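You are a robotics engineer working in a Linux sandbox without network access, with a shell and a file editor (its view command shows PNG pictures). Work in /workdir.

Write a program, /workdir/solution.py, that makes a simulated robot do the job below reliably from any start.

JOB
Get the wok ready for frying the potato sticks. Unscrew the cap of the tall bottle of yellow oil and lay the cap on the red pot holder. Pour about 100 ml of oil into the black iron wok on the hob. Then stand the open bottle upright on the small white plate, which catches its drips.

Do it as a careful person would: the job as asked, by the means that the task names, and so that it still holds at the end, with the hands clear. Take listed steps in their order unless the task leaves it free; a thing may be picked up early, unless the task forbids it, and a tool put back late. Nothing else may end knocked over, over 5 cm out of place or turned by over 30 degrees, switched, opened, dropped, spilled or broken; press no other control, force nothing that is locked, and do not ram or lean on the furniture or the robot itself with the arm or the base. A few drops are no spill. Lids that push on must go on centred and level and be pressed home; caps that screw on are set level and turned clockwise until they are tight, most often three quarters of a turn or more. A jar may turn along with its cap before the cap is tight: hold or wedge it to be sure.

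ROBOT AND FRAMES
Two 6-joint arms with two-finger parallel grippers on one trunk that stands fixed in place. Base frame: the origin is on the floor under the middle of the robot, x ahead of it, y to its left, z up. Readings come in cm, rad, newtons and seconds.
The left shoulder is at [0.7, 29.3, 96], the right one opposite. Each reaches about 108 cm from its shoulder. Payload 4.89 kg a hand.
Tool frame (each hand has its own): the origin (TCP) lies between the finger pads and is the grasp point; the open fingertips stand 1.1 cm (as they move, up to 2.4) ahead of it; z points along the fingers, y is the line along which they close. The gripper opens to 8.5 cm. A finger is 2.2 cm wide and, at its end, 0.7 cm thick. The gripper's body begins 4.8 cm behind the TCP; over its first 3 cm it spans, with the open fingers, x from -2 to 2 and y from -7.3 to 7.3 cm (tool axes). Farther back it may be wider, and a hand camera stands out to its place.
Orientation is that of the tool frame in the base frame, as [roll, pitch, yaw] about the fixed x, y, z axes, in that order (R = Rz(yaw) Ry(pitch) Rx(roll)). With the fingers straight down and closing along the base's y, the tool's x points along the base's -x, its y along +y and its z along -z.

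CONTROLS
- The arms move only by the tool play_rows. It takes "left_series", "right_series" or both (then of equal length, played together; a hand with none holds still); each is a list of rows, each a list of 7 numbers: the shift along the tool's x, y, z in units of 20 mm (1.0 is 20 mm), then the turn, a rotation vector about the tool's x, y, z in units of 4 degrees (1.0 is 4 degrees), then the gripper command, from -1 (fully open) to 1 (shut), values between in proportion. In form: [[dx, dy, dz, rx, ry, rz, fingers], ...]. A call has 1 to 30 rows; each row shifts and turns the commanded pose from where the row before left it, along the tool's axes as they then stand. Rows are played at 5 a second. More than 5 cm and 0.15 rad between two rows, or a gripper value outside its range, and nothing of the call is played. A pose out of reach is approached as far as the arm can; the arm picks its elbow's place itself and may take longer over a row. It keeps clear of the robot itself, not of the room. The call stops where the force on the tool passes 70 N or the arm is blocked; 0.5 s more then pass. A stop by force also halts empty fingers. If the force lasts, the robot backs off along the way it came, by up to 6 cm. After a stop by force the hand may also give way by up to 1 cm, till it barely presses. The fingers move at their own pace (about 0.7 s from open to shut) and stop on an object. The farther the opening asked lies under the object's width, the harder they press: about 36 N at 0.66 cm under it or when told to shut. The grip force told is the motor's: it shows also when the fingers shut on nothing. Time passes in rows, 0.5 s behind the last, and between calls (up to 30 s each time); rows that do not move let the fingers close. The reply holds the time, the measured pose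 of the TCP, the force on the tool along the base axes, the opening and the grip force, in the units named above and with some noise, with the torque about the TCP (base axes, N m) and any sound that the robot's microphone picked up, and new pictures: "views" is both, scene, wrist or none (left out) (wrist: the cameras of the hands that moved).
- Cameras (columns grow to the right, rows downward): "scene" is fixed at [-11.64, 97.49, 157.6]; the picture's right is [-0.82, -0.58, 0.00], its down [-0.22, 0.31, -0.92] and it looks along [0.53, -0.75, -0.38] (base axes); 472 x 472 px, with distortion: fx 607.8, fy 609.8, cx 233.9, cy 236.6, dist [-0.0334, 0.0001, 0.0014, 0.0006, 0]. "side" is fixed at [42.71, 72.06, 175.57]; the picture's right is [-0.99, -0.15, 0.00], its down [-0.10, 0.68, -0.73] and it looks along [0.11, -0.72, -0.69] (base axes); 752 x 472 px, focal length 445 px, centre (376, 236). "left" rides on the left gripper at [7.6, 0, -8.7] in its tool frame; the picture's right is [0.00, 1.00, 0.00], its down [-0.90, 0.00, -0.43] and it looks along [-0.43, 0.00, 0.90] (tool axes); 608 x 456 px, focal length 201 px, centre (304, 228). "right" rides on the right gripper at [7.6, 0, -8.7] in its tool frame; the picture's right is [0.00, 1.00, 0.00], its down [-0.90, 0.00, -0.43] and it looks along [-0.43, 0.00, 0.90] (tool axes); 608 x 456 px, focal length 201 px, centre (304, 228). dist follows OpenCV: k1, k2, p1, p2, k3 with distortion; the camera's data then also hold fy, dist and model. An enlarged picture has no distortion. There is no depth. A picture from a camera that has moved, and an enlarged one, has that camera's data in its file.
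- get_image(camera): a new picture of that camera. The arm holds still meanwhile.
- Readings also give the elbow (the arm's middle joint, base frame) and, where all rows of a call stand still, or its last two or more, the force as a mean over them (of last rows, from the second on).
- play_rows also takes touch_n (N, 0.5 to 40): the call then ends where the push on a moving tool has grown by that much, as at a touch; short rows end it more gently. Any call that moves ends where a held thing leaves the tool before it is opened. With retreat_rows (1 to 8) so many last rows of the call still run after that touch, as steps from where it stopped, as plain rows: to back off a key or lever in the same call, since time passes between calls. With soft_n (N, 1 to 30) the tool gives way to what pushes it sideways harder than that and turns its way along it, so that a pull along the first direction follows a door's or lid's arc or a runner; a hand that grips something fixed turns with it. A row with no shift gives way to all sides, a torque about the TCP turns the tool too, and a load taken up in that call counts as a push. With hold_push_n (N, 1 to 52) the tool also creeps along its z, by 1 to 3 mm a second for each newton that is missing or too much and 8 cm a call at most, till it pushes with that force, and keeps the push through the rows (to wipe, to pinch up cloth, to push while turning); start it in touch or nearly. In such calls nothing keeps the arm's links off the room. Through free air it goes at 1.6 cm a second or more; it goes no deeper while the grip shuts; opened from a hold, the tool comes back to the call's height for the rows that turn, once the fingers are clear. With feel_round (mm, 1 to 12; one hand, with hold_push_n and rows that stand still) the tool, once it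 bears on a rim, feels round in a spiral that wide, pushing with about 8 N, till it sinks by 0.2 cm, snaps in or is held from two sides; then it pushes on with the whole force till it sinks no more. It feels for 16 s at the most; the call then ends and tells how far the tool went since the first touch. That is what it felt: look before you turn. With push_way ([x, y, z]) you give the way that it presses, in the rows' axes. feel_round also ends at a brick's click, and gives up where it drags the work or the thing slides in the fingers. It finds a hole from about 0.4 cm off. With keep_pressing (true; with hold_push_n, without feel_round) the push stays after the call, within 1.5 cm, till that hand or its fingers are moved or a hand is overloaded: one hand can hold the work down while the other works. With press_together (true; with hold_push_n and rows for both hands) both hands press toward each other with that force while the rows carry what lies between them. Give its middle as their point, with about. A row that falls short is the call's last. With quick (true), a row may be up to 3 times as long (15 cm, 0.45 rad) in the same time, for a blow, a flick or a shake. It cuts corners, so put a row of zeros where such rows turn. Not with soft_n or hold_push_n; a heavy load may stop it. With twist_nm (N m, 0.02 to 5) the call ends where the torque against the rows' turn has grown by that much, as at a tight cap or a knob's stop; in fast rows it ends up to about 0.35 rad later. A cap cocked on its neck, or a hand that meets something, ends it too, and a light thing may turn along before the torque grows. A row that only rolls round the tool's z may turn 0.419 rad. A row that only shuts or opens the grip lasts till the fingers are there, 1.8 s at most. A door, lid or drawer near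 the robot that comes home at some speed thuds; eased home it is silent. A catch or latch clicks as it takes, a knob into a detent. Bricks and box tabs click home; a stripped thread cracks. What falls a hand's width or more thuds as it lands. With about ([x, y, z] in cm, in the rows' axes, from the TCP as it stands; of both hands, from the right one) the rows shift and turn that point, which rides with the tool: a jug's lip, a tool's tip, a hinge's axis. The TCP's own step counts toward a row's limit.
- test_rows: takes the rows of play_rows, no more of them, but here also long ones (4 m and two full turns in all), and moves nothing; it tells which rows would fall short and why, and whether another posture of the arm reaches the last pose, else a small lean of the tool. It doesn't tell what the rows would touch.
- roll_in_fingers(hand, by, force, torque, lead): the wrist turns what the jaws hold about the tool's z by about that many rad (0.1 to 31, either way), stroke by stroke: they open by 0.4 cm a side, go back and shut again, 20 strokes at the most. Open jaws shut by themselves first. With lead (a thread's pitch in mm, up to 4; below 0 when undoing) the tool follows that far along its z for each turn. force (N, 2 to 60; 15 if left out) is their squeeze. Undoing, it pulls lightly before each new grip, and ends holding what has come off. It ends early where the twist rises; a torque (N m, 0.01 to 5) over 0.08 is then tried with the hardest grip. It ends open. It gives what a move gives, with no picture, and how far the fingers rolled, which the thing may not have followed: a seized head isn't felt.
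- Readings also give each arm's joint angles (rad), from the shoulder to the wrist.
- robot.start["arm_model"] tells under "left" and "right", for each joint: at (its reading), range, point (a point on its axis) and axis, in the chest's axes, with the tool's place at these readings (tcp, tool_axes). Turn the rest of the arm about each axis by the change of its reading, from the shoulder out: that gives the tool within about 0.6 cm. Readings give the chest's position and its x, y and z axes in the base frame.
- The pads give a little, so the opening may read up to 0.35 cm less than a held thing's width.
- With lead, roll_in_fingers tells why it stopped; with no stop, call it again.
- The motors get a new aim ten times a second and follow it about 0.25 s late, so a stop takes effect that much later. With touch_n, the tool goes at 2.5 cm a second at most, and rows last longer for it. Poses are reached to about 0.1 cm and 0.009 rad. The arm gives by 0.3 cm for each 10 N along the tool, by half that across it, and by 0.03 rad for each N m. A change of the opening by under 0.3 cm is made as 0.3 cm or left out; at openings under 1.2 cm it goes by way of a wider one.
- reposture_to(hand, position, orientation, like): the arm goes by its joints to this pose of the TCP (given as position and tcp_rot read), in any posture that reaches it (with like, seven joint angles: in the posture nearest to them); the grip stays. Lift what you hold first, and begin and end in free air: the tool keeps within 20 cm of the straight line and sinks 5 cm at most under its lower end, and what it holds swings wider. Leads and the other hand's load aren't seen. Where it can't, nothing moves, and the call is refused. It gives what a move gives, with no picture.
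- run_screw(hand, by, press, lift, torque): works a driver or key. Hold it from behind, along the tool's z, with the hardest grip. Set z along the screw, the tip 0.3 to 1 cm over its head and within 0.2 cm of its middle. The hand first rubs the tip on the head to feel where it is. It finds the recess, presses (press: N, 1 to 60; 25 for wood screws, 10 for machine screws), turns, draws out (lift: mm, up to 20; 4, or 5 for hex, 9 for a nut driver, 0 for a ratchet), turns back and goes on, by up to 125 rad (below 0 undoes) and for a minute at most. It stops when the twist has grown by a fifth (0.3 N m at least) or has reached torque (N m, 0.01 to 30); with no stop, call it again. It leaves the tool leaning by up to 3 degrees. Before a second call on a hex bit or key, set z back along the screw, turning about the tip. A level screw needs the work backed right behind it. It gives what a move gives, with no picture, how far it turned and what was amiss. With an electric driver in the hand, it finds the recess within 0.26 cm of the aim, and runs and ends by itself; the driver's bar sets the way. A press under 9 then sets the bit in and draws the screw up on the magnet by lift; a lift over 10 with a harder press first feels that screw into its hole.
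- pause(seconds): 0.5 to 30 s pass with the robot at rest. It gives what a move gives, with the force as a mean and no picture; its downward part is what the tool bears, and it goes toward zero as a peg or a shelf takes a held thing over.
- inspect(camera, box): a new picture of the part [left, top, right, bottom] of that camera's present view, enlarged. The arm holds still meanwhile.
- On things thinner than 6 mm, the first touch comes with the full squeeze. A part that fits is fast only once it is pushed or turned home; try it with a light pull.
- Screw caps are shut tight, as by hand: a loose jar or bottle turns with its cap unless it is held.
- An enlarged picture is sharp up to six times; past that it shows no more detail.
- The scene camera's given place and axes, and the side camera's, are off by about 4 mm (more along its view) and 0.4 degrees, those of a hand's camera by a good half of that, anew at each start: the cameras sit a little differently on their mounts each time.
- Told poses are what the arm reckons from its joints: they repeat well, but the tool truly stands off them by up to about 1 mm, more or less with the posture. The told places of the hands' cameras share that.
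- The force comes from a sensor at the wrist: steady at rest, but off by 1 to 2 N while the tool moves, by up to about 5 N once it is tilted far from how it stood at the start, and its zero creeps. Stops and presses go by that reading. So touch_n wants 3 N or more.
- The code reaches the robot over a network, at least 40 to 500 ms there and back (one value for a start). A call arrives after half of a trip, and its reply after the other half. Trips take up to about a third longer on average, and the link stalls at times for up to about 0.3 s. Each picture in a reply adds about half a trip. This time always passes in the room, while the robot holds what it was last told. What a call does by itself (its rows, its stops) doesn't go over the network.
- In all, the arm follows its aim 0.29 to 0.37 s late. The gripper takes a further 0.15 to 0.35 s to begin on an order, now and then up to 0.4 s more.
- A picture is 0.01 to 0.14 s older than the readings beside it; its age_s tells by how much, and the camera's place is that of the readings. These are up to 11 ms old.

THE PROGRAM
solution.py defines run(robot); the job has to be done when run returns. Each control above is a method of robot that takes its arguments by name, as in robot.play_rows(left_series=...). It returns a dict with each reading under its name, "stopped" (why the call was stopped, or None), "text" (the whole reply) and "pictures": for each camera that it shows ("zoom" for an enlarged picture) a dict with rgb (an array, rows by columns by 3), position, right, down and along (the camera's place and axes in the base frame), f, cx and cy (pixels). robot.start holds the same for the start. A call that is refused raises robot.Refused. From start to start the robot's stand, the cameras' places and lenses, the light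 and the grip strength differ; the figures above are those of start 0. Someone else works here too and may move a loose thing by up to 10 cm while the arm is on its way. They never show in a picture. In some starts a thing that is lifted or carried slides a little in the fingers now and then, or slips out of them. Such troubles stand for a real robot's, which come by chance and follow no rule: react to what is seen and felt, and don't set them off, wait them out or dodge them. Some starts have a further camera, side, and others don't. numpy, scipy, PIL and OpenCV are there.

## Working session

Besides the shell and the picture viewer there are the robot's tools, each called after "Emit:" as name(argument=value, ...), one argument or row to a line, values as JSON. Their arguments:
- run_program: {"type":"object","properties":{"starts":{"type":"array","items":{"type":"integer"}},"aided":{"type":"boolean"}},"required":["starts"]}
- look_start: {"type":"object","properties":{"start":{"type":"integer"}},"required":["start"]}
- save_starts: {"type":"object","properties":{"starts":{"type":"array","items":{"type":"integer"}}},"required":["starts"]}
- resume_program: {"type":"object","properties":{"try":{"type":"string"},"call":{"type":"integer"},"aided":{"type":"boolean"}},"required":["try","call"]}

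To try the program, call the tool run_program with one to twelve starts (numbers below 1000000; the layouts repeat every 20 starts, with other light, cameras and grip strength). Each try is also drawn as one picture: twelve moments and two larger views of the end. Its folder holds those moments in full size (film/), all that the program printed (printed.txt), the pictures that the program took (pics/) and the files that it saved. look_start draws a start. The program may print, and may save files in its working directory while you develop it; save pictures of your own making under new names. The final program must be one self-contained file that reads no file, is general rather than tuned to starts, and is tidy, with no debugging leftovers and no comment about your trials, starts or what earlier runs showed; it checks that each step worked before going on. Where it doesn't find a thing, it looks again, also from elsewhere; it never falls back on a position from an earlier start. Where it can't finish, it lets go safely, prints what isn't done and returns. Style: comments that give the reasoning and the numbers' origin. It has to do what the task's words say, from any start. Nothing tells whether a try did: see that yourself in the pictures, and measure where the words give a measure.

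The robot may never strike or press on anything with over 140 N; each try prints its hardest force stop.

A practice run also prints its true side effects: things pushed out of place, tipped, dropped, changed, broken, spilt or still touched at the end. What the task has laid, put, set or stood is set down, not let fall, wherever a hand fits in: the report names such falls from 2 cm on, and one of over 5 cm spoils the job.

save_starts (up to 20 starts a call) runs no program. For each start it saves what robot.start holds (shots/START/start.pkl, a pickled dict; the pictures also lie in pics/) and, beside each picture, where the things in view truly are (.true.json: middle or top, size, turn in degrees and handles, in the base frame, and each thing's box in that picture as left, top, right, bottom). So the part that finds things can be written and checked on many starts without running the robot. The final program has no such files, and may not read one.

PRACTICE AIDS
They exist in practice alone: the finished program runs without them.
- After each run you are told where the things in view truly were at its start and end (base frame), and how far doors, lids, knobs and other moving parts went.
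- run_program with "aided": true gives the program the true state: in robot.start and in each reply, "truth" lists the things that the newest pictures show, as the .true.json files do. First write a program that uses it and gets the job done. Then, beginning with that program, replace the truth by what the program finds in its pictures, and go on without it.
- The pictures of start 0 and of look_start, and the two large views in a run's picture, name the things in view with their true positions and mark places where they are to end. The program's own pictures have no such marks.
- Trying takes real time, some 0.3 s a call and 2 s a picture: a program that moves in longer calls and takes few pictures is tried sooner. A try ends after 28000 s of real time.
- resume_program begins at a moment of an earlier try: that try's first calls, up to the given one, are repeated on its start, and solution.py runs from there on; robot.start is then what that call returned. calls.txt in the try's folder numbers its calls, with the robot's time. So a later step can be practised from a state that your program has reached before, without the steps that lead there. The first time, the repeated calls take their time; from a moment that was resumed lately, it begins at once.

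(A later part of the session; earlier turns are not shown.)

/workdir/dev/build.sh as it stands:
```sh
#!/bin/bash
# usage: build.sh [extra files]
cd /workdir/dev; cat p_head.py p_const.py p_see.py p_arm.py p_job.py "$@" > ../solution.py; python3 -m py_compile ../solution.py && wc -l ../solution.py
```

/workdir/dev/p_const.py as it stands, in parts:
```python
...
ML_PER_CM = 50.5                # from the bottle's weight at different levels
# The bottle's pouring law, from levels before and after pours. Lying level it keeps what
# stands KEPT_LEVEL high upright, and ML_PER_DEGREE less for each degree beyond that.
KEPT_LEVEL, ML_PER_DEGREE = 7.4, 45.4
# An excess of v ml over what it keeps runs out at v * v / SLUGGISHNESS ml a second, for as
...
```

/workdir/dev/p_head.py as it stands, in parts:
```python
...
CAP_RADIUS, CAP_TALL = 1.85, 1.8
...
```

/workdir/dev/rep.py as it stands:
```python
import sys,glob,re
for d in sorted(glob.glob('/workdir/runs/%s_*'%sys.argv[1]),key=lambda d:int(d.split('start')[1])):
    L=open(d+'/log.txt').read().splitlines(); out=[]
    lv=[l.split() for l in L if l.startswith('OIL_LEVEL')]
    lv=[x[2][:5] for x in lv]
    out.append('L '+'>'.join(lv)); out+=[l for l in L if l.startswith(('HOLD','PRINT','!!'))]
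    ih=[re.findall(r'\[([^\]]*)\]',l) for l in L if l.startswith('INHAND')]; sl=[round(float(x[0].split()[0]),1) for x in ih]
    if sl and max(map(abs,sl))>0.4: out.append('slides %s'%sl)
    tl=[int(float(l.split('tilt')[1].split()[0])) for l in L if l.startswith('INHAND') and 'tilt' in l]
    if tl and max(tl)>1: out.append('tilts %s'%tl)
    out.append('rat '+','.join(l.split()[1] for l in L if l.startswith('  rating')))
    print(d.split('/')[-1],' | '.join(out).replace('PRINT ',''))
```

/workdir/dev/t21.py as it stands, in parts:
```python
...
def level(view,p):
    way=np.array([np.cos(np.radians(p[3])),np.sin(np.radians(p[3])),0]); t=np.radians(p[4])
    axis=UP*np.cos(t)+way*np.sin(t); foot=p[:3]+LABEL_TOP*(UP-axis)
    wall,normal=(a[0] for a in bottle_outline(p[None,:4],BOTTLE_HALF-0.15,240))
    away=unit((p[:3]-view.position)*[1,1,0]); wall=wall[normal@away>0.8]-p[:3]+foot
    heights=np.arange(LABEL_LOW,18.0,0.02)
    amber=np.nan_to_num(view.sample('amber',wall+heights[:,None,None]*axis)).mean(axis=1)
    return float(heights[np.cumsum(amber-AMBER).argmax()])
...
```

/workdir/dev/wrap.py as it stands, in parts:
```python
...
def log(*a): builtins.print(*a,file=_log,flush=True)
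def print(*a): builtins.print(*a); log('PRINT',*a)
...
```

```bash
cd /workdir && grep -n CAP_RADIUS dev/p_*.py solution.py; python3 dev/rep.py 019; for s in 738 839 22; do echo == $s; grep -E "INHAND|OIL_LEVEL|TIP|PRINT" runs/019_start$s/log.txt | cut -c1-110; done
```

```text
dev/p_head.py:20:CAP_RADIUS, CAP_TALL = 1.85, 1.8
solution.py:20:CAP_RADIUS, CAP_TALL = 1.85, 1.8
019_start22 L 9.499>7.619 | HOLD 90.97 10.9 11.0 | Done: about 95 ml poured. | rat 0.69,0.86,0.85,0.88,0.96,0.64,0.22
019_start24 L 9.399>7.499 | HOLD 91.03 11.8 11.7 | Done: about 96 ml poured. | slides [-0.0, -0.1, 0.0, 0.0, -0.2, -0.2, -0.2, -0.2, -0.4, -0.5, -0.5, -0.5, 0.2, -0.0, -0.0, -0.1, -0.2, -0.3, -0.3] | rat 0.69,0.97,0.86,0.85,0.95,0.74,0.39
019_start31 L 10.77>8.739 | HOLD 89.43 13.0 12.9 | Done: about 103 ml poured. | slides [-0.1, -0.2, -0.2, -0.2, -0.2, -0.2, -0.2, -0.5, -0.5, -0.9, -1.0, -0.9, 0.1, -0.1, -0.1, -0.1, -0.1, -0.1, -0.1] | rat 0.61,0.82,0.81,0.82,0.79,0.75,0.28
019_start637 L 11.21>9.219 | HOLD 89.37 7.4 7.5 | Done: about 101 ml poured. | slides [-0.1, -0.1, -0.2, -0.2, -0.1, -0.1, -0.1, -0.1, -0.4, -0.8, -0.8, -0.8, 0.1, 0.1, 0.1, -0.0, -0.5, -0.5, -0.5] | rat 0.72,0.99,0.86,0.85,1.0,0.76,0.31
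019_start738 L 9.079>7.159 | While laying the cap on the pot holder: stopped in row 16 (right hand): the held thing left the tool; the commanded pose is now the measured one. | While laying the cap on the pot holder: stopped in row 10 (right hand): the held thing left the tool; the commanded pose is now the measured one. | HOLD 91.38 12.0 12.3 | Done: about 97 ml poured. | slides [-0.0, -0.1, -0.1, -0.0, -0.1, -0.1, -0.0, -0.7, -0.6, -0.5, -0.5, -0.5, 0.1, 0.0, 0.0, -0.0, -0.1, -0.1, -0.1] | rat 0.68,0.94,0.88,0.89,0.99,0.73,0.28
019_start839 L 9.139>7.199 | HOLD 91.49 9.4 9.1 | Done: about 98 ml poured. | slides [-0.1, -0.1, -0.1, -0.1, -0.1, -0.1, -0.1, -0.3, -0.4, -0.5, -0.6, -0.6, 0.1, -0.0, 0.0, -2.8, -3.1, 0.1, 0.0, -0.0, -0.1, -0.6, -0.5] | tilts [0, 0, 0, 0, 0, 0, 0, 1, 2, 2, 2, 2, 0, 0, 0, 0, 0, 0, 0, 0, 0, 0, 0] | rat 0.71,0.94,0.9,0.88,0.97,0.7,0.29
== 738
INHAND [-0.01  0.02 -0.04] True true [0.07 0.05 0.17] tilt 0 yaw -91.0
INHAND [-0.05  0.1  -0.  ] True true [-0.01  0.04  0.12] tilt 0 yaw -91.0
INHAND [-0.05  0.   -0.  ] True true [ 0.04 -0.04  0.14] tilt 0 yaw -92.0
INHAND [-0.04 -0.01 -0.  ] True true [ 0.04 -0.04  0.14] tilt 0 yaw -92.0
PRINT While laying the cap on the pot holder: stopped in row 16 (right hand): the held thing left the tool; th
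PRINT While laying the cap on the pot holder: stopped in row 10 (right hand): the held thing left the tool; th
INHAND [-0.06 -0.1  -0.08] True true [-0.02  0.03  0.19] tilt 0 yaw -92.0
INHAND [-0.05 -0.1  -0.08] True true [-0.02 -0.06  0.19] tilt 0 yaw -92.0
OIL_LEVEL 93 9.079999999999925 err 
INHAND [-0.04 -0.04 -0.05] True true [ 0.04 -0.02  0.19] tilt 0 yaw -92.0
INHAND [-0.69 -0.   -0.05] True true [-0.53 -0.05  0.11] tilt 0 yaw -94.0
TIP 9.08 100.0
INHAND [-0.6   0.18 -0.04] True true [-0.6   0.03  0.  ] tilt 0 yaw -94.0
INHAND [-0.54  0.11 -0.15] True true [-0.52  0.01 -0.01] tilt 0 yaw -94.0
INHAND [-0.49  0.2  -0.27] True true [-0.5  -0.    0.05] tilt 0 yaw -94.0
INHAND [-0.47  0.21 -0.27] True true [-0.5  -0.    0.05] tilt 0 yaw -94.0
INHAND [ 0.09  0.03 -0.26] True true [-0.06 -0.07  0.09] tilt 0 yaw -94.0
INHAND [0.02 0.11 0.13] True true [ 0.03 -0.01  0.5 ] tilt 0 yaw -95.0
INHAND [0.02 0.12 0.13] True true [ 0.03 -0.01  0.49] tilt 0 yaw -95.0
OIL_LEVEL 128 7.159999999999966 err 
INHAND [-0.04  0.05  0.25] True true [ 0.05 -0.03  0.45] tilt 0 yaw -95.0
INHAND [-0.09  0.01  0.45] True true [-0.01 -0.01  0.47] tilt 1 yaw -78.0
INHAND [-0.15  0.02  0.48] True true [0.02 0.02 0.46] tilt 1 yaw -78.0
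INHAND [-0.13 -0.01  0.43] True true [ 0.01 -0.01  0.52] tilt 1 yaw -77.0
PRINT Done: about 97 ml poured.
== 839
INHAND [-0.06 -0.11  0.  ] True true [ 0.27 -0.03 -0.1 ] tilt 0 yaw -90.0
INHAND [-0.08  0.04  0.01] True true [ 0.23  0.05 -0.16] tilt 0 yaw -90.0
INHAND [-0.06 -0.14  0.  ] True true [ 0.25 -0.   -0.16] tilt 0 yaw -90.0
INHAND [-0.05 -0.14  0.01] True true [ 0.25 -0.   -0.16] tilt 0 yaw -90.0
INHAND [-0.09 -0.14  0.01] True true [ 0.22  0.   -0.16] tilt 0 yaw -90.0
INHAND [-0.11 -0.13  0.04] True true [ 0.22  0.01 -0.15] tilt 0 yaw -90.0
OIL_LEVEL 47 9.139999999999924 err 
INHAND [-0.09 -0.01  0.03] True true [ 0.23  0.02 -0.17] tilt 0 yaw -90.0
INHAND [-0.34 -0.2  -0.33] True true [-0.17  0.03 -0.44] tilt 1 yaw -90.0
TIP 9.14 100.0
INHAND [-0.37  0.26 -0.61] True true [-0.36  0.01 -0.5 ] tilt 2 yaw -93.0
INHAND [-0.53  0.29 -0.74] True true [-0.55  0.03 -0.51] tilt 2 yaw -94.0
INHAND [-0.6   0.2  -0.61] True true [-0.58 -0.02 -0.56] tilt 2 yaw -94.0
INHAND [-0.56  0.24 -0.65] True true [-0.48 -0.02 -0.56] tilt 2 yaw -94.0
INHAND [ 0.15 -0.04 -0.17] True true [ 0.24  0.05 -0.16] tilt 0 yaw -94.0
INHAND [-0.    0.01  0.16] True true [ 0.33 -0.04  0.11] tilt 0 yaw -94.0
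INHAND [0.01 0.04 0.16] True true [ 0.33 -0.05  0.1 ] tilt 0 yaw -94.0
OIL_LEVEL 78 7.1999999999999655 err 
INHAND [-2.81  0.09  0.44] True true [-2.71  0.01  0.49] tilt 0 yaw -94.0
INHAND [-3.1  -0.01  0.89] True true [-2.67  0.01  0.49] tilt 0 yaw -94.0
INHAND [ 0.1  -0.04  0.46] True true [ 0.21 -0.01  0.4 ] tilt 0 yaw -94.0
INHAND [ 0.01 -0.16  0.18] True true [0.32 0.   0.14] tilt 0 yaw -94.0
INHAND [-0.04 -0.15  0.26] True true [ 0.22 -0.03  0.17] tilt 0 yaw -94.0
INHAND [-0.07  0.    0.37] True true [ 0.23 -0.03  0.11] tilt 0 yaw -77.0
INHAND [-0.59 -0.08  0.22] True true [-0.3  -0.03 -0.01] tilt 0 yaw -77.0
INHAND [-0.51  0.04  0.1 ] True true [-0.24  0.02 -0.06] tilt 0 yaw -77.0
PRINT Done: about 98 ml poured.
== 22
INHAND [ 0.01 -0.09  0.16] True true [0.12 0.1  0.12] tilt 0 yaw -90.0
INHAND [-0.09 -0.02  0.22] True true [0.16 0.07 0.05] tilt 0 yaw -90.0
INHAND [-0.05 -0.01  0.22] True true [0.21 0.06 0.04] tilt 0 yaw -90.0
INHAND [-0.04  0.    0.23] True true [0.21 0.06 0.04] tilt 0 yaw -90.0
INHAND [-0.05 -0.04  0.26] True true [0.17 0.16 0.06] tilt 0 yaw -89.0
INHAND [-0.06 -0.04  0.28] True true [0.18 0.14 0.06] tilt 0 yaw -89.0
OIL_LEVEL 47 9.499999999999917 err 
INHAND [-0.06 -0.04  0.33] True true [0.11 0.05 0.09] tilt 0 yaw -89.0
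INHAND [-0.11 -0.04  0.33] True true [0.15 0.09 0.13] tilt 0 yaw -89.0
TIP 9.5 100.0
INHAND [-0.3  -0.01  0.14] True true [-0.1   0.09 -0.02] tilt 0 yaw -87.0
INHAND [-0.34 -0.04  0.23] True true [-0.05  0.16  0.02] tilt 0 yaw -87.0
INHAND [-0.24 -0.03  0.04] True true [-0.06  0.08 -0.05] tilt 0 yaw -87.0
INHAND [-0.21 -0.02  0.04] True true [-0.06  0.08  0.05] tilt 0 yaw -87.0
INHAND [ 0.14 -0.02  0.03] True true [0.13 0.08 0.06] tilt 0 yaw -87.0
INHAND [ 0.02 -0.04  0.21] True true [0.22 0.08 0.18] tilt 0 yaw -87.0
INHAND [ 0.01 -0.02  0.21] True true [0.22 0.08 0.18] tilt 0 yaw -87.0
OIL_LEVEL 81 7.619999999999957 err 
INHAND [-0.05 -0.02  0.26] True true [0.18 0.11 0.16] tilt 0 yaw -87.0
INHAND [-0.05 -0.05  0.3 ] True true [0.22 0.06 0.13] tilt 0 yaw -70.0
INHAND [-0.05 -0.08  0.38] True true [0.17 0.1  0.17] tilt 1 yaw -70.0
INHAND [-0.06  0.03  0.25] True true [0.2  0.09 0.11] tilt 0 yaw -70.0
PRINT Done: about 95 ml poured.
```

View /workdir/runs/019_start738/film.png

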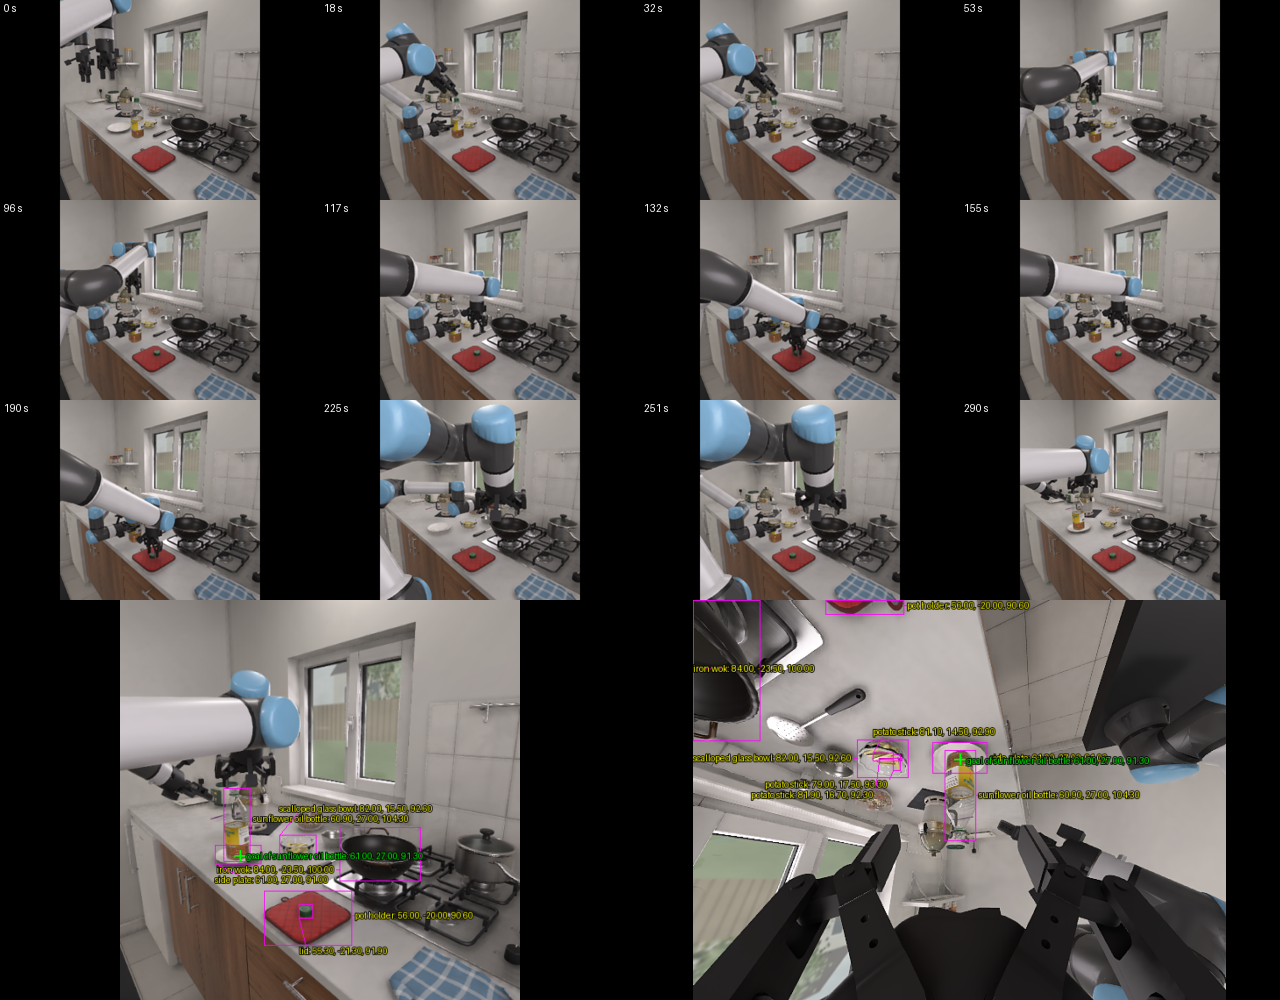

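```bash
cd /workdir && grep -n -B8 -A8 "INHAND \[-2.81" runs/019_start839/log.txt | cut -c1-170; python3 - <<'EOF'
import glob,re
for d in sorted(glob.glob('/workdir/runs/*/log.txt')):
    L=open(d).read().splitlines(); prev=0; z=None
    for l in L:
        if l.startswith('FIT_HELD'):
            try: z=float(re.findall(r'\[([^\]]*)\]',l)[0].split()[2])
            except: pass
        if l.startswith('INHAND'):
            try: v=float(re.findall(r'\[([^\]]*)\]',l)[0].split()[0])
            except: continue
            if v-prev<-0.9: print(d.split('/')[-2],'step %.1f'%(v-prev),'foot z',z)
            prev=v
EOF
```

```text
101-FIT_HELD_BOTTLE 76 [60.99  3.11 89.72 -1.78] 0.122 err [ 0.09 -0.09 -0.33]
102-INHAND [-0.    0.01  0.16] True true [ 0.33 -0.04  0.11] tilt 0 yaw -94.0
103-  77 pause 184.5 0.53
104-FIT_HELD_BOTTLE 78 [60.98  3.1  89.73 -1.73] 0.123 err [ 0.08 -0.1  -0.32]
105-INHAND [0.01 0.04 0.16] True true [ 0.33 -0.05  0.1 ] tilt 0 yaw -94.0
106-OIL_LEVEL 78 7.1999999999999655 err 
107-  79 play_rows left 188.1 [ 60.81   3.21 104.26] F [-1.1  1.  -3.5] j 0 w 7.52 45.1 
108-FIT_HELD_BOTTLE 80 [61.25  3.12 89.95 -4.91] 0.047 err [-0.05 -0.08 -0.1 ]
109:INHAND [-2.81  0.09  0.44] True true [-2.71  0.01  0.49] tilt 0 yaw -94.0
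110-  81 play_rows left 190.5 [ 60.81   3.21 104.22] F [-0.8  1.2 -2.8] j 0 w 7.52 45.2 {'stopped': "stopped in row 2 (left hand): the force on the tool changed by as muc
111-FIT_HELD_BOTTLE 82 [61.7   3.23 89.62 -5.36] 0.054 err [ 0.4   0.03 -0.43]
112-INHAND [-3.1  -0.01  0.89] True true [-2.67  0.01  0.49] tilt 0 yaw -94.0
113-  83 play_rows left 193.6 [ 60.8    3.21 104.22] F [-1.3  1.4  0.7] j 0 w 8.51 0.0 
114-  84 play_rows left 196.0 [ 60.8    3.19 101.24] F [-1.4  1.2  0.6] j 0 w 8.51 0.1 
115-FIT_HELD_BOTTLE 85 [61.26  3.23 89.84 -3.36] 0.127 err [ 0.06  0.03 -0.11]
116-INHAND [ 0.1  -0.04  0.46] True true [ 0.21 -0.01  0.4 ] tilt 0 yaw -94.0
117-  86 play_rows left 198.1 [ 61.24   3.24 101.18] F [-1.6  1.1  0.3] j 0 w 8.51 0.0 
013_start13 step -1.3 foot z 92.19
013_start14 step -1.3 foot z 92.35
013_start14 step -0.9 foot z 92.69
013_start14 step -2.7 foot z 105.1
017_start27 step -1.7 foot z 91.35
017_start28 step -3.3 foot z 89.27
017_start29 step -3.1 foot z 90.02
018_start839 step -1.0 foot z 106.35
019_start839 step -2.8 foot z 89.95
```

```bash
cd /workdir && python3 - <<'EOF'
def sub(path, old, new):
    s=open(path).read(); assert s.count(old)==1,(path,old,s.count(old)); open(path,'w').write(s.replace(old,new))
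sub('dev/p_head.py','CAP_RADIUS, CAP_TALL = 1.85, 1.8\n','CAP_TALL = 1.8            # and it is 3.7 across\n')
sub('dev/p_const.py',"# The bottle's pouring law, from levels before and after pours. Lying level it keeps what\n# stands KEPT_LEVEL high upright, and ML_PER_DEGREE less for each degree beyond that.\n",
"# The bottle's pouring law, calibrated by the oil's level. Lying level it keeps what stands\n# KEPT_LEVEL high upright, and ML_PER_DEGREE less for each degree beyond that.\n")
EOF
dev/build.sh && awk 'length>100{print FILENAME": "FNR": "length}' solution.py; sed -n 1,68p solution.py; grep -n -i -E "start|trial|run[s ]|debug|open\(|truth" solution.py; md5sum solution.py
```

```text
1059 ../solution.py
"""Open the oil bottle, pour 100 ml into the wok and stand the bottle on the plate.

The left hand holds the bottle across its flat sides from first to last. The right hand
unscrews the cap from above, lays it on the pot holder and otherwise serves as a second eye.
Lengths are in cm, angles in degrees and places in the base frame, unless said otherwise.
"""
import itertools

import cv2
import numpy as np
from scipy import ndimage
from scipy.spatial.transform import Rotation

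# Sizes of the things, measured in enlarged pictures. Heights count from each thing's foot.
BOTTLE_HALF = 4.04        # half the width across the flats
BOTTLE_SQUARENESS = 3.05  # the section is a superellipse with this exponent
LABEL_LOW, LABEL_TOP = 5.6, 13.55
MOUTH_HEIGHT = 27.3
CAP_HEIGHT = 26.7         # the middle of the cap while it is screwed on
CAP_TALL = 1.8            # and it is 3.7 across
HOLDER_THICK = 1.2
PLATE_RADIUS, PLATE_RIM, PLATE_WELL = 8.9, 1.9, 0.7
WOK_RADIUS = 11.4         # inside the rolled rim
WOK_RIM, WOK_HANDLES = 13.5, 15.2   # above the counter, as the wok stands on the hob

UP = np.array([0.0, 0.0, 1.0])
WORK_MIDDLE, WORK_HALF = np.array([70.0, 0.0]), 55.0   # the square that the arms can reach

# Colour bounds, each between what the thing and what its surroundings measure.
GREEN, RED, AMBER = 0.04, 0.2, 0.025
# What counts as seen: each bound lies at about half or less of what the thing itself scores.
LABEL_SEEN, HELD_SEEN = 0.02, 0.035
PLATE_SEEN, LADEN_PLATE_SEEN, WOK_SEEN = 0.35, 0.1, 0.45
RING = 48   # points on a circle that is looked for

# Places to look from, as (ahead, to either side, height, yaw). All are above the bottle's top.
LOOKOUTS = [(42, 20, 128, 0), (50, 30, 132, 0), (42, 20, 128, 35), (42, 20, 128, -35)]
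ASIDE = np.array([45.0, -48.0, 125.0])   # the right hand keeps clear of the pouring arm here
# With the wrist turned over like this, the left camera rides on top of the level hand.
WRIST_OVER = [0.6, -0.2, 0.0, 1.75, -0.7, -2.1, 0.0]
# From the arm model: where the right hand can stand upright over the cap with its elbow bent.
RIGHT_REACH_FROM, RIGHT_REACH = np.array([6.0, -42.0]), 70.5

OPEN, SHUT = -1.0, 1.0
# The bottle is held on its label, near its centre of mass when it lies level. From there
# the hand's camera looks over the label's edge down onto the oil.
GRIP_HEIGHT = 11.5
GAUGE_BOX = [174, 150, 434, 375]   # the part of that camera's view that shows label and oil
BOTTLE_GRIPS = [(7.0, 8.1)]        # the opening on the flats, less what pads and bottle give
CAP_GRIPS = [(3.3, 3.9), (1.4, 2.1)]   # across the cap, or on its faces if it lies on its side
SLIDE_LIMIT = 1.2                  # beyond this the fingers cover the label's edge
HOLD_NOISE = 0.25                  # two looks at one and the same hold differ by less
# At the cap's width the fingertips reach 2.2 ahead of the TCP. With the TCP this far over
# the cap's middle they end 0.5 above its skirt, clear of the ring that stays on the neck.
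CAP_GRIP_ABOVE = 1.8
OVER_BOTTLE = MOUTH_HEIGHT + 5.5   # a held cap passes over the bottle with the TCP this high

DOSE, DOSE_SLACK = 100.0, 8.0   # ml
NEWTON_PER_ML = 0.009           # oil weighs 0.92 g a ml
ML_PER_CM = 50.5                # from the bottle's weight at different levels
# The bottle's pouring law, calibrated by the oil's level. Lying level it keeps what stands
# KEPT_LEVEL high upright, and ML_PER_DEGREE less for each degree beyond that.
KEPT_LEVEL, ML_PER_DEGREE = 7.4, 45.4
# An excess of v ml over what it keeps runs out at v * v / SLUGGISHNESS ml a second, for as
# long as the tilt is held and for FLOW_IN_MOTION s more, while it tips and comes back.
SLUGGISHNESS, FLOW_IN_MOTION = 940.0, 1.5
POUR_SECONDS = 12.0             # slow enough that half a second is about 1 ml at the end

64:# An excess of v ml over what it keeps runs out at v * v / SLUGGISHNESS ml a second, for as
154:def climb(score, start, steps, halvings=5):
156:    best, steps = np.array(start, float), np.array(steps, float)
333:    starts = xy[peaks][np.argsort(-rough[peaks])[:6]]
334:    return max((climb(score, start, [0.5, 0.5], 3) for start in starts), key=lambda fit: fit[1])
512:        start, facing = self.position, self.rotation
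513:        position = start if position is None else np.asarray(position, float)
515:        shift, spin = position - start, Rotation.from_matrix(facing.T @ rotation).as_rotvec()
518:        for i in range(count):   # a row counts in 2 cm and 4 degrees, along the axes it starts with
573:        readings = dict(robot.start)
575:        self.fixed_cameras = [c for c in ("scene", "side") if c in robot.start["pictures"]]
942:            # Nothing runs yet 6 degrees short of the tilt; from there it is one quick step.
954:        """Let the oil run for that time, unless the wrist feels the wanted ml gone sooner.
989:        raise Mishap("too little oil runs out")
1fcf6cf539a9ae9c706021916fb23fa1  solution.py
```

Emit:
run_program(
  starts=[2044,2145,2246,2347,2448,2549,2650,2751,2852,2953,3054,3155],
)

```text
start 2044: the program ran to its end; ended at 371 s after 193 calls; force stops 0; side effects: none; picture: runs/020_start2044/film.png
truly, at the start (base frame, cm): sunflower oil bottle middle [65.0, 2.0, 103.6], turned -90.0 degrees; iron wok middle [84.0, -28.5, 100.0], turned 38.0 degrees; side plate middle [61.0, 22.0, 91.0], turned -90.0 degrees; lid middle [65.0, 2.0, 116.7], turned -90.0 degrees
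truly, at the end (base frame, cm): sunflower oil bottle middle [61.1, 21.8, 104.3], turned -74.0 degrees; iron wok middle [84.0, -28.5, 100.0], turned 38.0 degrees; side plate middle [61.0, 22.0, 91.0], turned -90.0 degrees; lid middle [56.0, -26.4, 91.9], turned 118.0 degrees; pot holder middle [56.0, -25.0, 90.6], turned 0.0 degrees; potato stick middle [79.0, 12.5, 93.3], turned 58.0 degrees; potato stick middle [81.1, 9.5, 92.9], turned -3.0 degrees
truly, parts that move: top drawer slides from 0 (shut) to 475 (open) mm: 0 at the start, 0 to 0 on the way, 0 at the end; right lid clamp turns from 0 (shut) to 115 (open) degrees: -0 at the start, -0 to -0 on the way, -0 at the end
While laying the cap on the pot holder: stopped in row 15 (right hand): the held thing left the tool; the commanded pose is now the measured one.
While laying the cap on the pot holder: stopped in row 5 (right hand): the held thing left the tool; the commanded pose is now the measured one.
While laying the cap on the pot holder: stopped in row 4 (right hand): the held thing left the tool; the commanded pose is now the measured one.
Done: about 106 ml poured.

start 2145: the program ran to its end; ended at 160 s after 82 calls; force stops 0; side effects: none; picture: runs/020_start2145/film.png
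truly, at the start (base frame, cm): sunflower oil bottle middle [65.0, 7.0, 103.6], turned -90.0 degrees; iron wok middle [84.0, -23.5, 100.0], turned 38.0 degrees; side plate middle [61.0, 27.0, 91.0], turned -90.0 degrees; lid middle [65.0, 7.0, 116.7], turned -90.0 degrees; pot holder middle [56.0, -20.0, 90.6], turned 0.0 degrees
truly, at the end (base frame, cm): sunflower oil bottle middle [60.8, 26.7, 104.3], turned -75.0 degrees; iron wok middle [84.0, -23.5, 100.0], turned 38.0 degrees; side plate middle [61.0, 27.0, 91.0], turned -90.0 degrees; lid middle [55.0, -21.2, 91.9], turned 88.0 degrees; pot holder middle [56.0, -20.0, 90.6], turned 0.0 degrees; potato stick middle [79.0, 17.5, 93.3], turned 58.0 degrees; potato stick middle [81.1, 14.5, 92.9], turned -2.0 degrees; potato stick middle [80.6, 12.7, 92.2], turned -17.0 degrees; potato stick middle [81.9, 16.7, 92.3], turned -23.0 degrees; potato stick middle [81.9, 15.8, 92.0], turned -21.0 degrees; potato stick middle [81.3, 13.6, 91.9], turned -15.0 degrees; scalloped glass bowl middle [82.0, 15.5, 92.6], turned -90.0 degrees
truly, parts that move: top drawer slides from 0 (shut) to 475 (open) mm: 0 at the start, 0 to 0 on the way, 0 at the end; right lid clamp turns from 0 (shut) to 115 (open) degrees: -0 at the start, -0 to -0 on the way, -0 at the end; front lid clamp turns from 0 (shut) to 115 (open) degrees: -0 at the start, -0 to -0 on the way, -0 at the end
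Done: about 98 ml poured.

start 2246: the program ran to its end; ended at 225 s after 139 calls; force stops 0; side effects: none; picture: runs/020_start2246/film.png
truly, at the start (base frame, cm): sunflower oil bottle middle [60.0, 7.0, 103.6], turned -90.0 degrees; iron wok middle [79.0, -23.5, 100.0], turned 38.0 degrees; side plate middle [56.0, 27.0, 91.0], turned -90.0 degrees; lid middle [60.0, 7.0, 116.7], turned -90.0 degrees; pot holder middle [51.0, -20.0, 90.6], turned 0.0 degrees
truly, at the end (base frame, cm): sunflower oil bottle middle [56.1, 27.5, 104.3], turned -76.0 degrees; iron wok middle [79.0, -23.5, 100.0], turned 38.0 degrees; side plate middle [56.0, 27.0, 91.0], turned -90.0 degrees; lid middle [51.1, -21.4, 91.9], turned 79.0 degrees; pot holder middle [51.0, -20.0, 90.6], turned 0.0 degrees; potato stick middle [74.0, 17.5, 93.3], turned 58.0 degrees; potato stick middle [76.1, 14.5, 92.9], turned -3.0 degrees; potato stick middle [75.6, 12.7, 92.2], turned -17.0 degrees; potato stick middle [76.9, 16.7, 92.3], turned -23.0 degrees; potato stick middle [76.9, 15.8, 92.0], turned -21.0 degrees; scalloped glass bowl middle [77.0, 15.5, 92.6], turned -90.0 degrees; potato stick middle [76.3, 13.6, 91.9], turned -15.0 degrees; potato stick middle [77.6, 18.2, 92.0], turned -22.0 degrees; potato stick middle [76.7, 11.5, 92.5], turned -5.0 degrees
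truly, parts that move: top drawer slides from 0 (shut) to 475 (open) mm: 0 at the start, 0 to 0 on the way, 0 at the end; right lid clamp turns from 0 (shut) to 115 (open) degrees: -0 at the start, -0 to -0 on the way, -0 at the end
Done: about 100 ml poured.

start 2347: the program ran to its end; ended at 149 s after 84 calls; force stops 0; side effects: none; picture: runs/020_start2347/film.png
truly, at the start (base frame, cm): sunflower oil bottle middle [65.0, 2.0, 103.6], turned -90.0 degrees; iron wok middle [84.0, -28.5, 100.0], turned 38.0 degrees; side plate middle [61.0, 22.0, 91.0], turned -90.0 degrees; lid middle [65.0, 2.0, 116.7], turned -90.0 degrees
truly, at the end (base frame, cm): sunflower oil bottle middle [61.2, 22.5, 104.3], turned -77.0 degrees; iron wok middle [84.0, -28.5, 100.0], turned 38.0 degrees; side plate middle [61.0, 22.0, 91.0], turned -90.0 degrees; lid middle [55.7, -26.1, 91.9], turned 91.0 degrees; pot holder middle [56.0, -25.0, 90.6], turned 0.0 degrees; potato stick middle [79.0, 12.5, 93.3], turned 58.0 degrees; potato stick middle [81.1, 9.5, 92.9], turned -2.0 degrees; potato stick middle [81.9, 11.7, 92.3], turned -23.0 degrees; potato stick middle [80.6, 7.7, 92.2], turned -17.0 degrees
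truly, parts that move: top drawer slides from 0 (shut) to 475 (open) mm: 0 at the start, 0 to 0 on the way, 0 at the end; right lid clamp turns from 0 (shut) to 115 (open) degrees: -0 at the start, -0 to -0 on the way, -0 at the end; front lid clamp turns from 0 (shut) to 115 (open) degrees: -0 at the start, -0 to -0 on the way, -0 at the end
Done: about 97 ml poured.

start 2448: the program ran to its end; ended at 175 s after 100 calls; force stops 0; side effects: none; picture: runs/020_start2448/film.png
truly, at the start (base frame, cm): sunflower oil bottle middle [65.0, 7.0, 103.6], turned -90.0 degrees; iron wok middle [84.0, -23.5, 100.0], turned 38.0 degrees; side plate middle [61.0, 27.0, 91.0], turned -90.0 degrees; lid middle [65.0, 7.0, 116.7], turned -90.0 degrees
truly, at the end (base frame, cm): sunflower oil bottle middle [61.4, 27.4, 104.3], turned -69.0 degrees; iron wok middle [84.0, -23.5, 100.0], turned 38.0 degrees; side plate middle [61.0, 27.0, 91.0], turned -90.0 degrees; lid middle [55.7, -21.2, 91.9], turned 104.0 degrees; pot holder middle [56.0, -20.0, 90.6], turned 0.0 degrees; potato stick middle [79.0, 17.5, 93.3], turned 58.0 degrees; potato stick middle [81.1, 14.5, 92.9], turned -2.0 degrees; potato stick middle [80.6, 12.7, 92.2], turned -17.0 degrees; potato stick middle [81.9, 16.7, 92.3], turned -23.0 degrees
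truly, parts that move: top drawer slides from 0 (shut) to 475 (open) mm: 0 at the start, 0 to 0 on the way, 0 at the end; right lid clamp turns from 0 (shut) to 115 (open) degrees: -0 at the start, -0 to -0 on the way, -0 at the end
Done: about 99 ml poured.

start 2549: the program ran to its end; ended at 191 s after 105 calls; force stops 0; side effects: none; picture: runs/020_start2549/film.png
truly, at the start (base frame, cm): sunflower oil bottle middle [65.0, 2.0, 103.6], turned -90.0 degrees; iron wok middle [84.0, -28.5, 100.0], turned 38.0 degrees; side plate middle [61.0, 22.0, 91.0], turned -90.0 degrees; lid middle [65.0, 2.0, 116.7], turned -90.0 degrees; pot holder middle [56.0, -25.0, 90.6], turned 0.0 degrees
truly, at the end (base frame, cm): sunflower oil bottle middle [60.6, 21.6, 104.3], turned -83.0 degrees; iron wok middle [84.0, -28.5, 100.0], turned 38.0 degrees; side plate middle [61.0, 22.0, 91.0], turned -90.0 degrees; lid middle [55.1, -26.1, 91.9], turned 78.0 degrees; pot holder middle [56.0, -25.0, 90.6], turned 0.0 degrees; potato stick middle [79.0, 12.5, 93.3], turned 58.0 degrees; potato stick middle [81.1, 9.5, 92.9], turned -3.0 degrees
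truly, parts that move: top drawer slides from 0 (shut) to 475 (open) mm: 0 at the start, 0 to 0 on the way, 0 at the end; right lid clamp turns from 0 (shut) to 115 (open) degrees: -0 at the start, -0 to -0 on the way, -0 at the end
Done: about 97 ml poured.

start 2650: the program ran to its end; ended at 189 s after 108 calls; force stops 0; side effects: none; picture: runs/020_start2650/film.png
truly, at the start (base frame, cm): sunflower oil bottle middle [65.0, 7.0, 103.6], turned -90.0 degrees; iron wok middle [84.0, -23.5, 100.0], turned 38.0 degrees; side plate middle [61.0, 27.0, 91.0], turned -90.0 degrees; lid middle [65.0, 7.0, 116.7], turned -90.0 degrees; pot holder middle [56.0, -20.0, 90.6], turned 0.0 degrees
truly, at the end (base frame, cm): sunflower oil bottle middle [61.1, 27.2, 104.3], turned -68.0 degrees; iron wok middle [84.0, -23.5, 100.0], turned 38.0 degrees; side plate middle [61.0, 27.0, 91.0], turned -90.0 degrees; lid middle [55.5, -21.4, 91.9], turned 101.0 degrees; pot holder middle [56.0, -20.0, 90.6], turned 0.0 degrees; potato stick middle [79.0, 17.5, 93.3], turned 58.0 degrees; potato stick middle [81.1, 14.5, 92.9], turned -2.0 degrees; potato stick middle [80.6, 12.7, 92.2], turned -17.0 degrees; potato stick middle [81.9, 16.7, 92.3], turned -23.0 degrees; potato stick middle [81.9, 15.8, 92.0], turned -21.0 degrees
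truly, parts that move: top drawer slides from 0 (shut) to 475 (open) mm: 0 at the start, 0 to 0 on the way, 0 at the end; right lid clamp turns from 0 (shut) to 115 (open) degrees: -0 at the start, -0 to -0 on the way, -0 at the end
Done: about 105 ml poured.

start 2751: the program ran to its end; ended at 151 s after 83 calls; force stops 0; side effects: none; picture: runs/020_start2751/film.png
truly, at the start (base frame, cm): sunflower oil bottle middle [65.0, 2.0, 103.6], turned -90.0 degrees; iron wok middle [84.0, -28.5, 100.0], turned 38.0 degrees; side plate middle [61.0, 22.0, 91.0], turned -90.0 degrees; lid middle [65.0, 2.0, 116.7], turned -90.0 degrees; pot holder middle [56.0, -25.0, 90.6], turned 0.0 degrees
truly, at the end (base frame, cm): sunflower oil bottle middle [60.5, 21.8, 104.3], turned -78.0 degrees; iron wok middle [84.0, -28.5, 100.0], turned 38.0 degrees; side plate middle [61.0, 22.0, 91.0], turned -90.0 degrees; lid middle [55.2, -26.3, 91.9], turned 89.0 degrees; pot holder middle [56.0, -25.1, 90.6], turned 0.0 degrees; potato stick middle [79.0, 12.5, 93.3], turned 58.0 degrees; potato stick middle [81.1, 9.5, 92.9], turned -2.0 degrees; potato stick middle [80.6, 7.7, 92.2], turned -17.0 degrees; potato stick middle [81.9, 11.7, 92.3], turned -23.0 degrees
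truly, parts that move: top drawer slides from 0 (shut) to 475 (open) mm: 0 at the start, 0 to 0 on the way, 0 at the end; right lid clamp turns from 0 (shut) to 115 (open) degrees: -0 at the start, -0 to -0 on the way, -0 at the end; front lid clamp turns from 0 (shut) to 115 (open) degrees: -0 at the start, -0 to -0 on the way, -0 at the end
Done: about 95 ml poured.

start 2852: the program ran to its end; ended at 158 s after 85 calls; force stops 0; side effects: none; picture: runs/020_start2852/film.png
truly, at the start (base frame, cm): sunflower oil bottle middle [65.0, 7.0, 103.6], turned -90.0 degrees; iron wok middle [84.0, -23.5, 100.0], turned 38.0 degrees; side plate middle [61.0, 27.0, 91.0], turned -90.0 degrees; lid middle [65.0, 7.0, 116.7], turned -90.0 degrees
truly, at the end (base frame, cm): sunflower oil bottle middle [61.4, 27.2, 104.3], turned -77.0 degrees; iron wok middle [84.0, -23.5, 100.0], turned 38.0 degrees; side plate middle [61.0, 27.0, 91.0], turned -90.0 degrees; lid middle [55.6, -21.2, 91.9], turned 88.0 degrees; pot holder middle [56.0, -20.0, 90.6], turned 0.0 degrees; potato stick middle [79.0, 17.5, 93.3], turned 58.0 degrees; potato stick middle [78.6, 13.0, 91.2], turned -55.0 degrees; potato stick middle [81.1, 14.5, 92.9], turned -2.0 degrees; potato stick middle [80.6, 12.7, 92.2], turned -17.0 degrees; potato stick middle [81.9, 16.7, 92.3], turned -23.0 degrees; potato stick middle [81.9, 15.8, 92.0], turned -20.0 degrees; scalloped glass bowl middle [82.0, 15.5, 92.6], turned -90.0 degrees; potato stick middle [81.3, 13.7, 91.9], turned -15.0 degrees; potato stick middle [82.6, 18.2, 92.0], turned -22.0 degrees; potato stick middle [81.7, 11.5, 92.5], turned -5.0 degrees; potato stick middle [82.5, 14.5, 92.1], turned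 -19.0 degrees
truly, parts that move: top drawer slides from 0 (shut) to 475 (open) mm: 0 at the start, 0 to 0 on the way, 0 at the end; right lid clamp turns from 0 (shut) to 115 (open) degrees: -0 at the start, -0 to -0 on the way, -0 at the end
Done: about 98 ml poured.

start 2953: the program ran to its end; ended at 163 s after 84 calls; force stops 0; side effects: none; picture: runs/020_start2953/film.png
truly, at the start (base frame, cm): sunflower oil bottle middle [65.0, 7.0, 103.6], turned -90.0 degrees; iron wok middle [84.0, -23.5, 100.0], turned 38.0 degrees; side plate middle [61.0, 27.0, 91.0], turned -90.0 degrees; lid middle [65.0, 7.0, 116.7], turned -90.0 degrees
truly, at the end (base frame, cm): sunflower oil bottle middle [60.8, 26.8, 104.3], turned -75.0 degrees; iron wok middle [84.0, -23.5, 100.0], turned 38.0 degrees; side plate middle [61.0, 27.0, 91.0], turned -90.0 degrees; lid middle [55.3, -21.1, 91.9], turned 88.0 degrees; pot holder middle [56.0, -20.0, 90.6], turned 0.0 degrees; potato stick middle [79.0, 17.5, 93.3], turned 58.0 degrees; potato stick middle [81.1, 14.5, 92.9], turned -2.0 degrees; potato stick middle [80.6, 12.7, 92.2], turned -17.0 degrees; potato stick middle [81.9, 16.7, 92.3], turned -23.0 degrees; potato stick middle [81.9, 15.8, 92.0], turned -21.0 degrees; potato stick middle [81.3, 13.6, 91.9], turned -15.0 degrees; scalloped glass bowl middle [82.0, 15.5, 92.6], turned -90.0 degrees
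truly, parts that move: top drawer slides from 0 (shut) to 475 (open) mm: 0 at the start, 0 to 0 on the way, 0 at the end; right lid clamp turns from 0 (shut) to 115 (open) degrees: -0 at the start, -0 to -0 on the way, -0 at the end
Done: about 98 ml poured.

start 3054: the program ran to its end; ended at 219 s after 111 calls; force stops 0; side effects: none; picture: runs/020_start3054/film.png
truly, at the start (base frame, cm): sunflower oil bottle middle [65.0, 7.0, 103.6], turned -90.0 degrees; iron wok middle [84.0, -23.5, 100.0], turned 38.0 degrees; side plate middle [61.0, 27.0, 91.0], turned -90.0 degrees; lid middle [65.0, 7.0, 116.7], turned -90.0 degrees
truly, at the end (base frame, cm): sunflower oil bottle middle [60.0, 27.1, 104.3], turned -77.0 degrees; iron wok middle [84.0, -23.5, 100.0], turned 38.0 degrees; side plate middle [61.0, 27.0, 91.0], turned -90.0 degrees; lid middle [55.5, -20.9, 91.9], turned 78.0 degrees; pot holder middle [56.0, -20.0, 90.6], turned 0.0 degrees; potato stick middle [79.0, 17.5, 93.3], turned 58.0 degrees; potato stick middle [81.1, 14.5, 92.9], turned -2.0 degrees; potato stick middle [80.6, 12.7, 92.2], turned -17.0 degrees; potato stick middle [81.9, 16.7, 92.3], turned -23.0 degrees
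truly, parts that move: top drawer slides from 0 (shut) to 475 (open) mm: 0 at the start, 0 to 0 on the way, 0 at the end; right lid clamp turns from 0 (shut) to 115 (open) degrees: -0 at the start, -0 to -0 on the way, -0 at the end
Done: about 100 ml poured.

start 3155: the program ran to its end; ended at 166 s after 85 calls; force stops 0; side effects: none; picture: runs/020_start3155/film.png
truly, at the start (base frame, cm): sunflower oil bottle middle [65.0, 7.0, 103.6], turned -90.0 degrees; iron wok middle [84.0, -23.5, 100.0], turned 38.0 degrees; side plate middle [61.0, 27.0, 91.0], turned -90.0 degrees; lid middle [65.0, 7.0, 116.7], turned -90.0 degrees; pot holder middle [56.0, -20.0, 90.6], turned 0.0 degrees
truly, at the end (base frame, cm): sunflower oil bottle middle [60.8, 27.2, 104.3], turned -73.0 degrees; iron wok middle [84.0, -23.5, 100.0], turned 38.0 degrees; side plate middle [61.0, 27.0, 91.0], turned -90.0 degrees; lid middle [55.8, -21.4, 91.9], turned 90.0 degrees; pot holder middle [56.0, -20.0, 90.6], turned 0.0 degrees; potato stick middle [79.0, 17.5, 93.3], turned 58.0 degrees; potato stick middle [81.1, 14.5, 92.9], turned -2.0 degrees; potato stick middle [80.6, 12.7, 92.2], turned -17.0 degrees; potato stick middle [81.9, 16.7, 92.3], turned -23.0 degrees; potato stick middle [81.9, 15.8, 92.0], turned -21.0 degrees; potato stick middle [81.3, 13.6, 91.9], turned -15.0 degrees; scalloped glass bowl middle [82.0, 15.5, 92.6], turned -90.0 degrees; potato stick middle [82.6, 18.2, 92.0], turned -22.0 degrees; potato stick middle [81.7, 11.5, 92.5], turned -5.0 degrees
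truly, parts that move: top drawer slides from 0 (shut) to 475 (open) mm: 0 at the start, 0 to 0 on the way, 0 at the end; right lid clamp turns from 0 (shut) to 115 (open) degrees: -0 at the start, -0 to -0 on the way, -0 at the end; front lid clamp turns from 0 (shut) to 115 (open) degrees: -0 at the start, -0 to -0 on the way, -0 at the end
Done: about 107 ml poured.
```

```bash
cd /workdir && ls runs/020_start2044; sed -n 28,150p runs/020_start2044/calls.txt | cut -c1-150 | grep -v -E "get_image" | head -100
```

```text
calls.txt
film
film.png
pics
printed.txt
solution.py
28 49.2 s play_rows
29 52.3 s play_rows
30 55.0 s play_rows
31 79.5 s roll_in_fingers
32 82.0 s play_rows
33 84.4 s play_rows
34 88.2 s play_rows
35 90.4 s play_rows
36 92.3 s play_rows
37 95.1 s play_rows
39 97.4 s play_rows
41 99.6 s play_rows
45 102.0 s play_rows
46 105.3 s play_rows
48 108.9 s play_rows
49 112.2 s play_rows
51 115.9 s play_rows
52 122.8 s play_rows
53 128.0 s play_rows
54 129.1 s play_rows
55 131.9 s play_rows
56 134.8 s play_rows
57 135.8 s play_rows
58 137.7 s play_rows
60 139.8 s play_rows
61 142.1 s play_rows
62 144.9 s play_rows
63 147.8 s play_rows
65 150.1 s play_rows
67 152.4 s play_rows
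71 154.6 s play_rows
72 158.8 s play_rows
74 163.4 s play_rows
75 166.7 s play_rows
77 170.3 s play_rows
78 177.2 s play_rows
79 182.3 s play_rows
80 183.5 s play_rows
81 185.8 s play_rows
82 188.7 s play_rows
83 189.7 s play_rows
84 191.6 s play_rows
86 193.5 s play_rows
87 195.7 s play_rows
88 198.2 s play_rows
89 200.9 s play_rows
91 203.1 s play_rows
93 205.4 s play_rows
97 207.6 s play_rows
98 210.9 s play_rows
100 214.5 s play_rows
101 217.8 s play_rows
103 221.5 s play_rows
104 228.4 s play_rows
105 233.5 s play_rows
106 234.6 s play_rows
107 236.7 s play_rows
108 239.6 s play_rows
109 240.7 s play_rows
110 242.6 s play_rows
112 244.9 s play_rows
113 247.7 s play_rows
114 249.6 s play_rows
115 251.5 s play_rows
117 253.3 s play_rows
118 255.2 s play_rows
119 257.9 s play_rows
121 258.8 s inspect
122 262.2 s pause
123 262.5 s inspect
124 264.4 s play_rows
125 264.6 s inspect
126 268.2 s play_rows
127 271.1 s play_rows
128 271.3 s inspect
129 272.6 s play_rows
131 277.8 s play_rows
132 279.1 s play_rows
133 280.4 s pause
134 281.6 s pause
135 282.9 s pause
136 284.1 s pause
137 285.4 s pause
138 286.6 s pause
139 287.8 s pause
140 289.0 s pause
141 290.3 s pause
142 291.5 s pause
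143 295.9 s play_rows
144 296.1 s inspect
145 299.5 s pause
146 299.7 s inspect
147 301.1 s play_rows
148 301.3 s inspect
149 302.6 s play_rows
```

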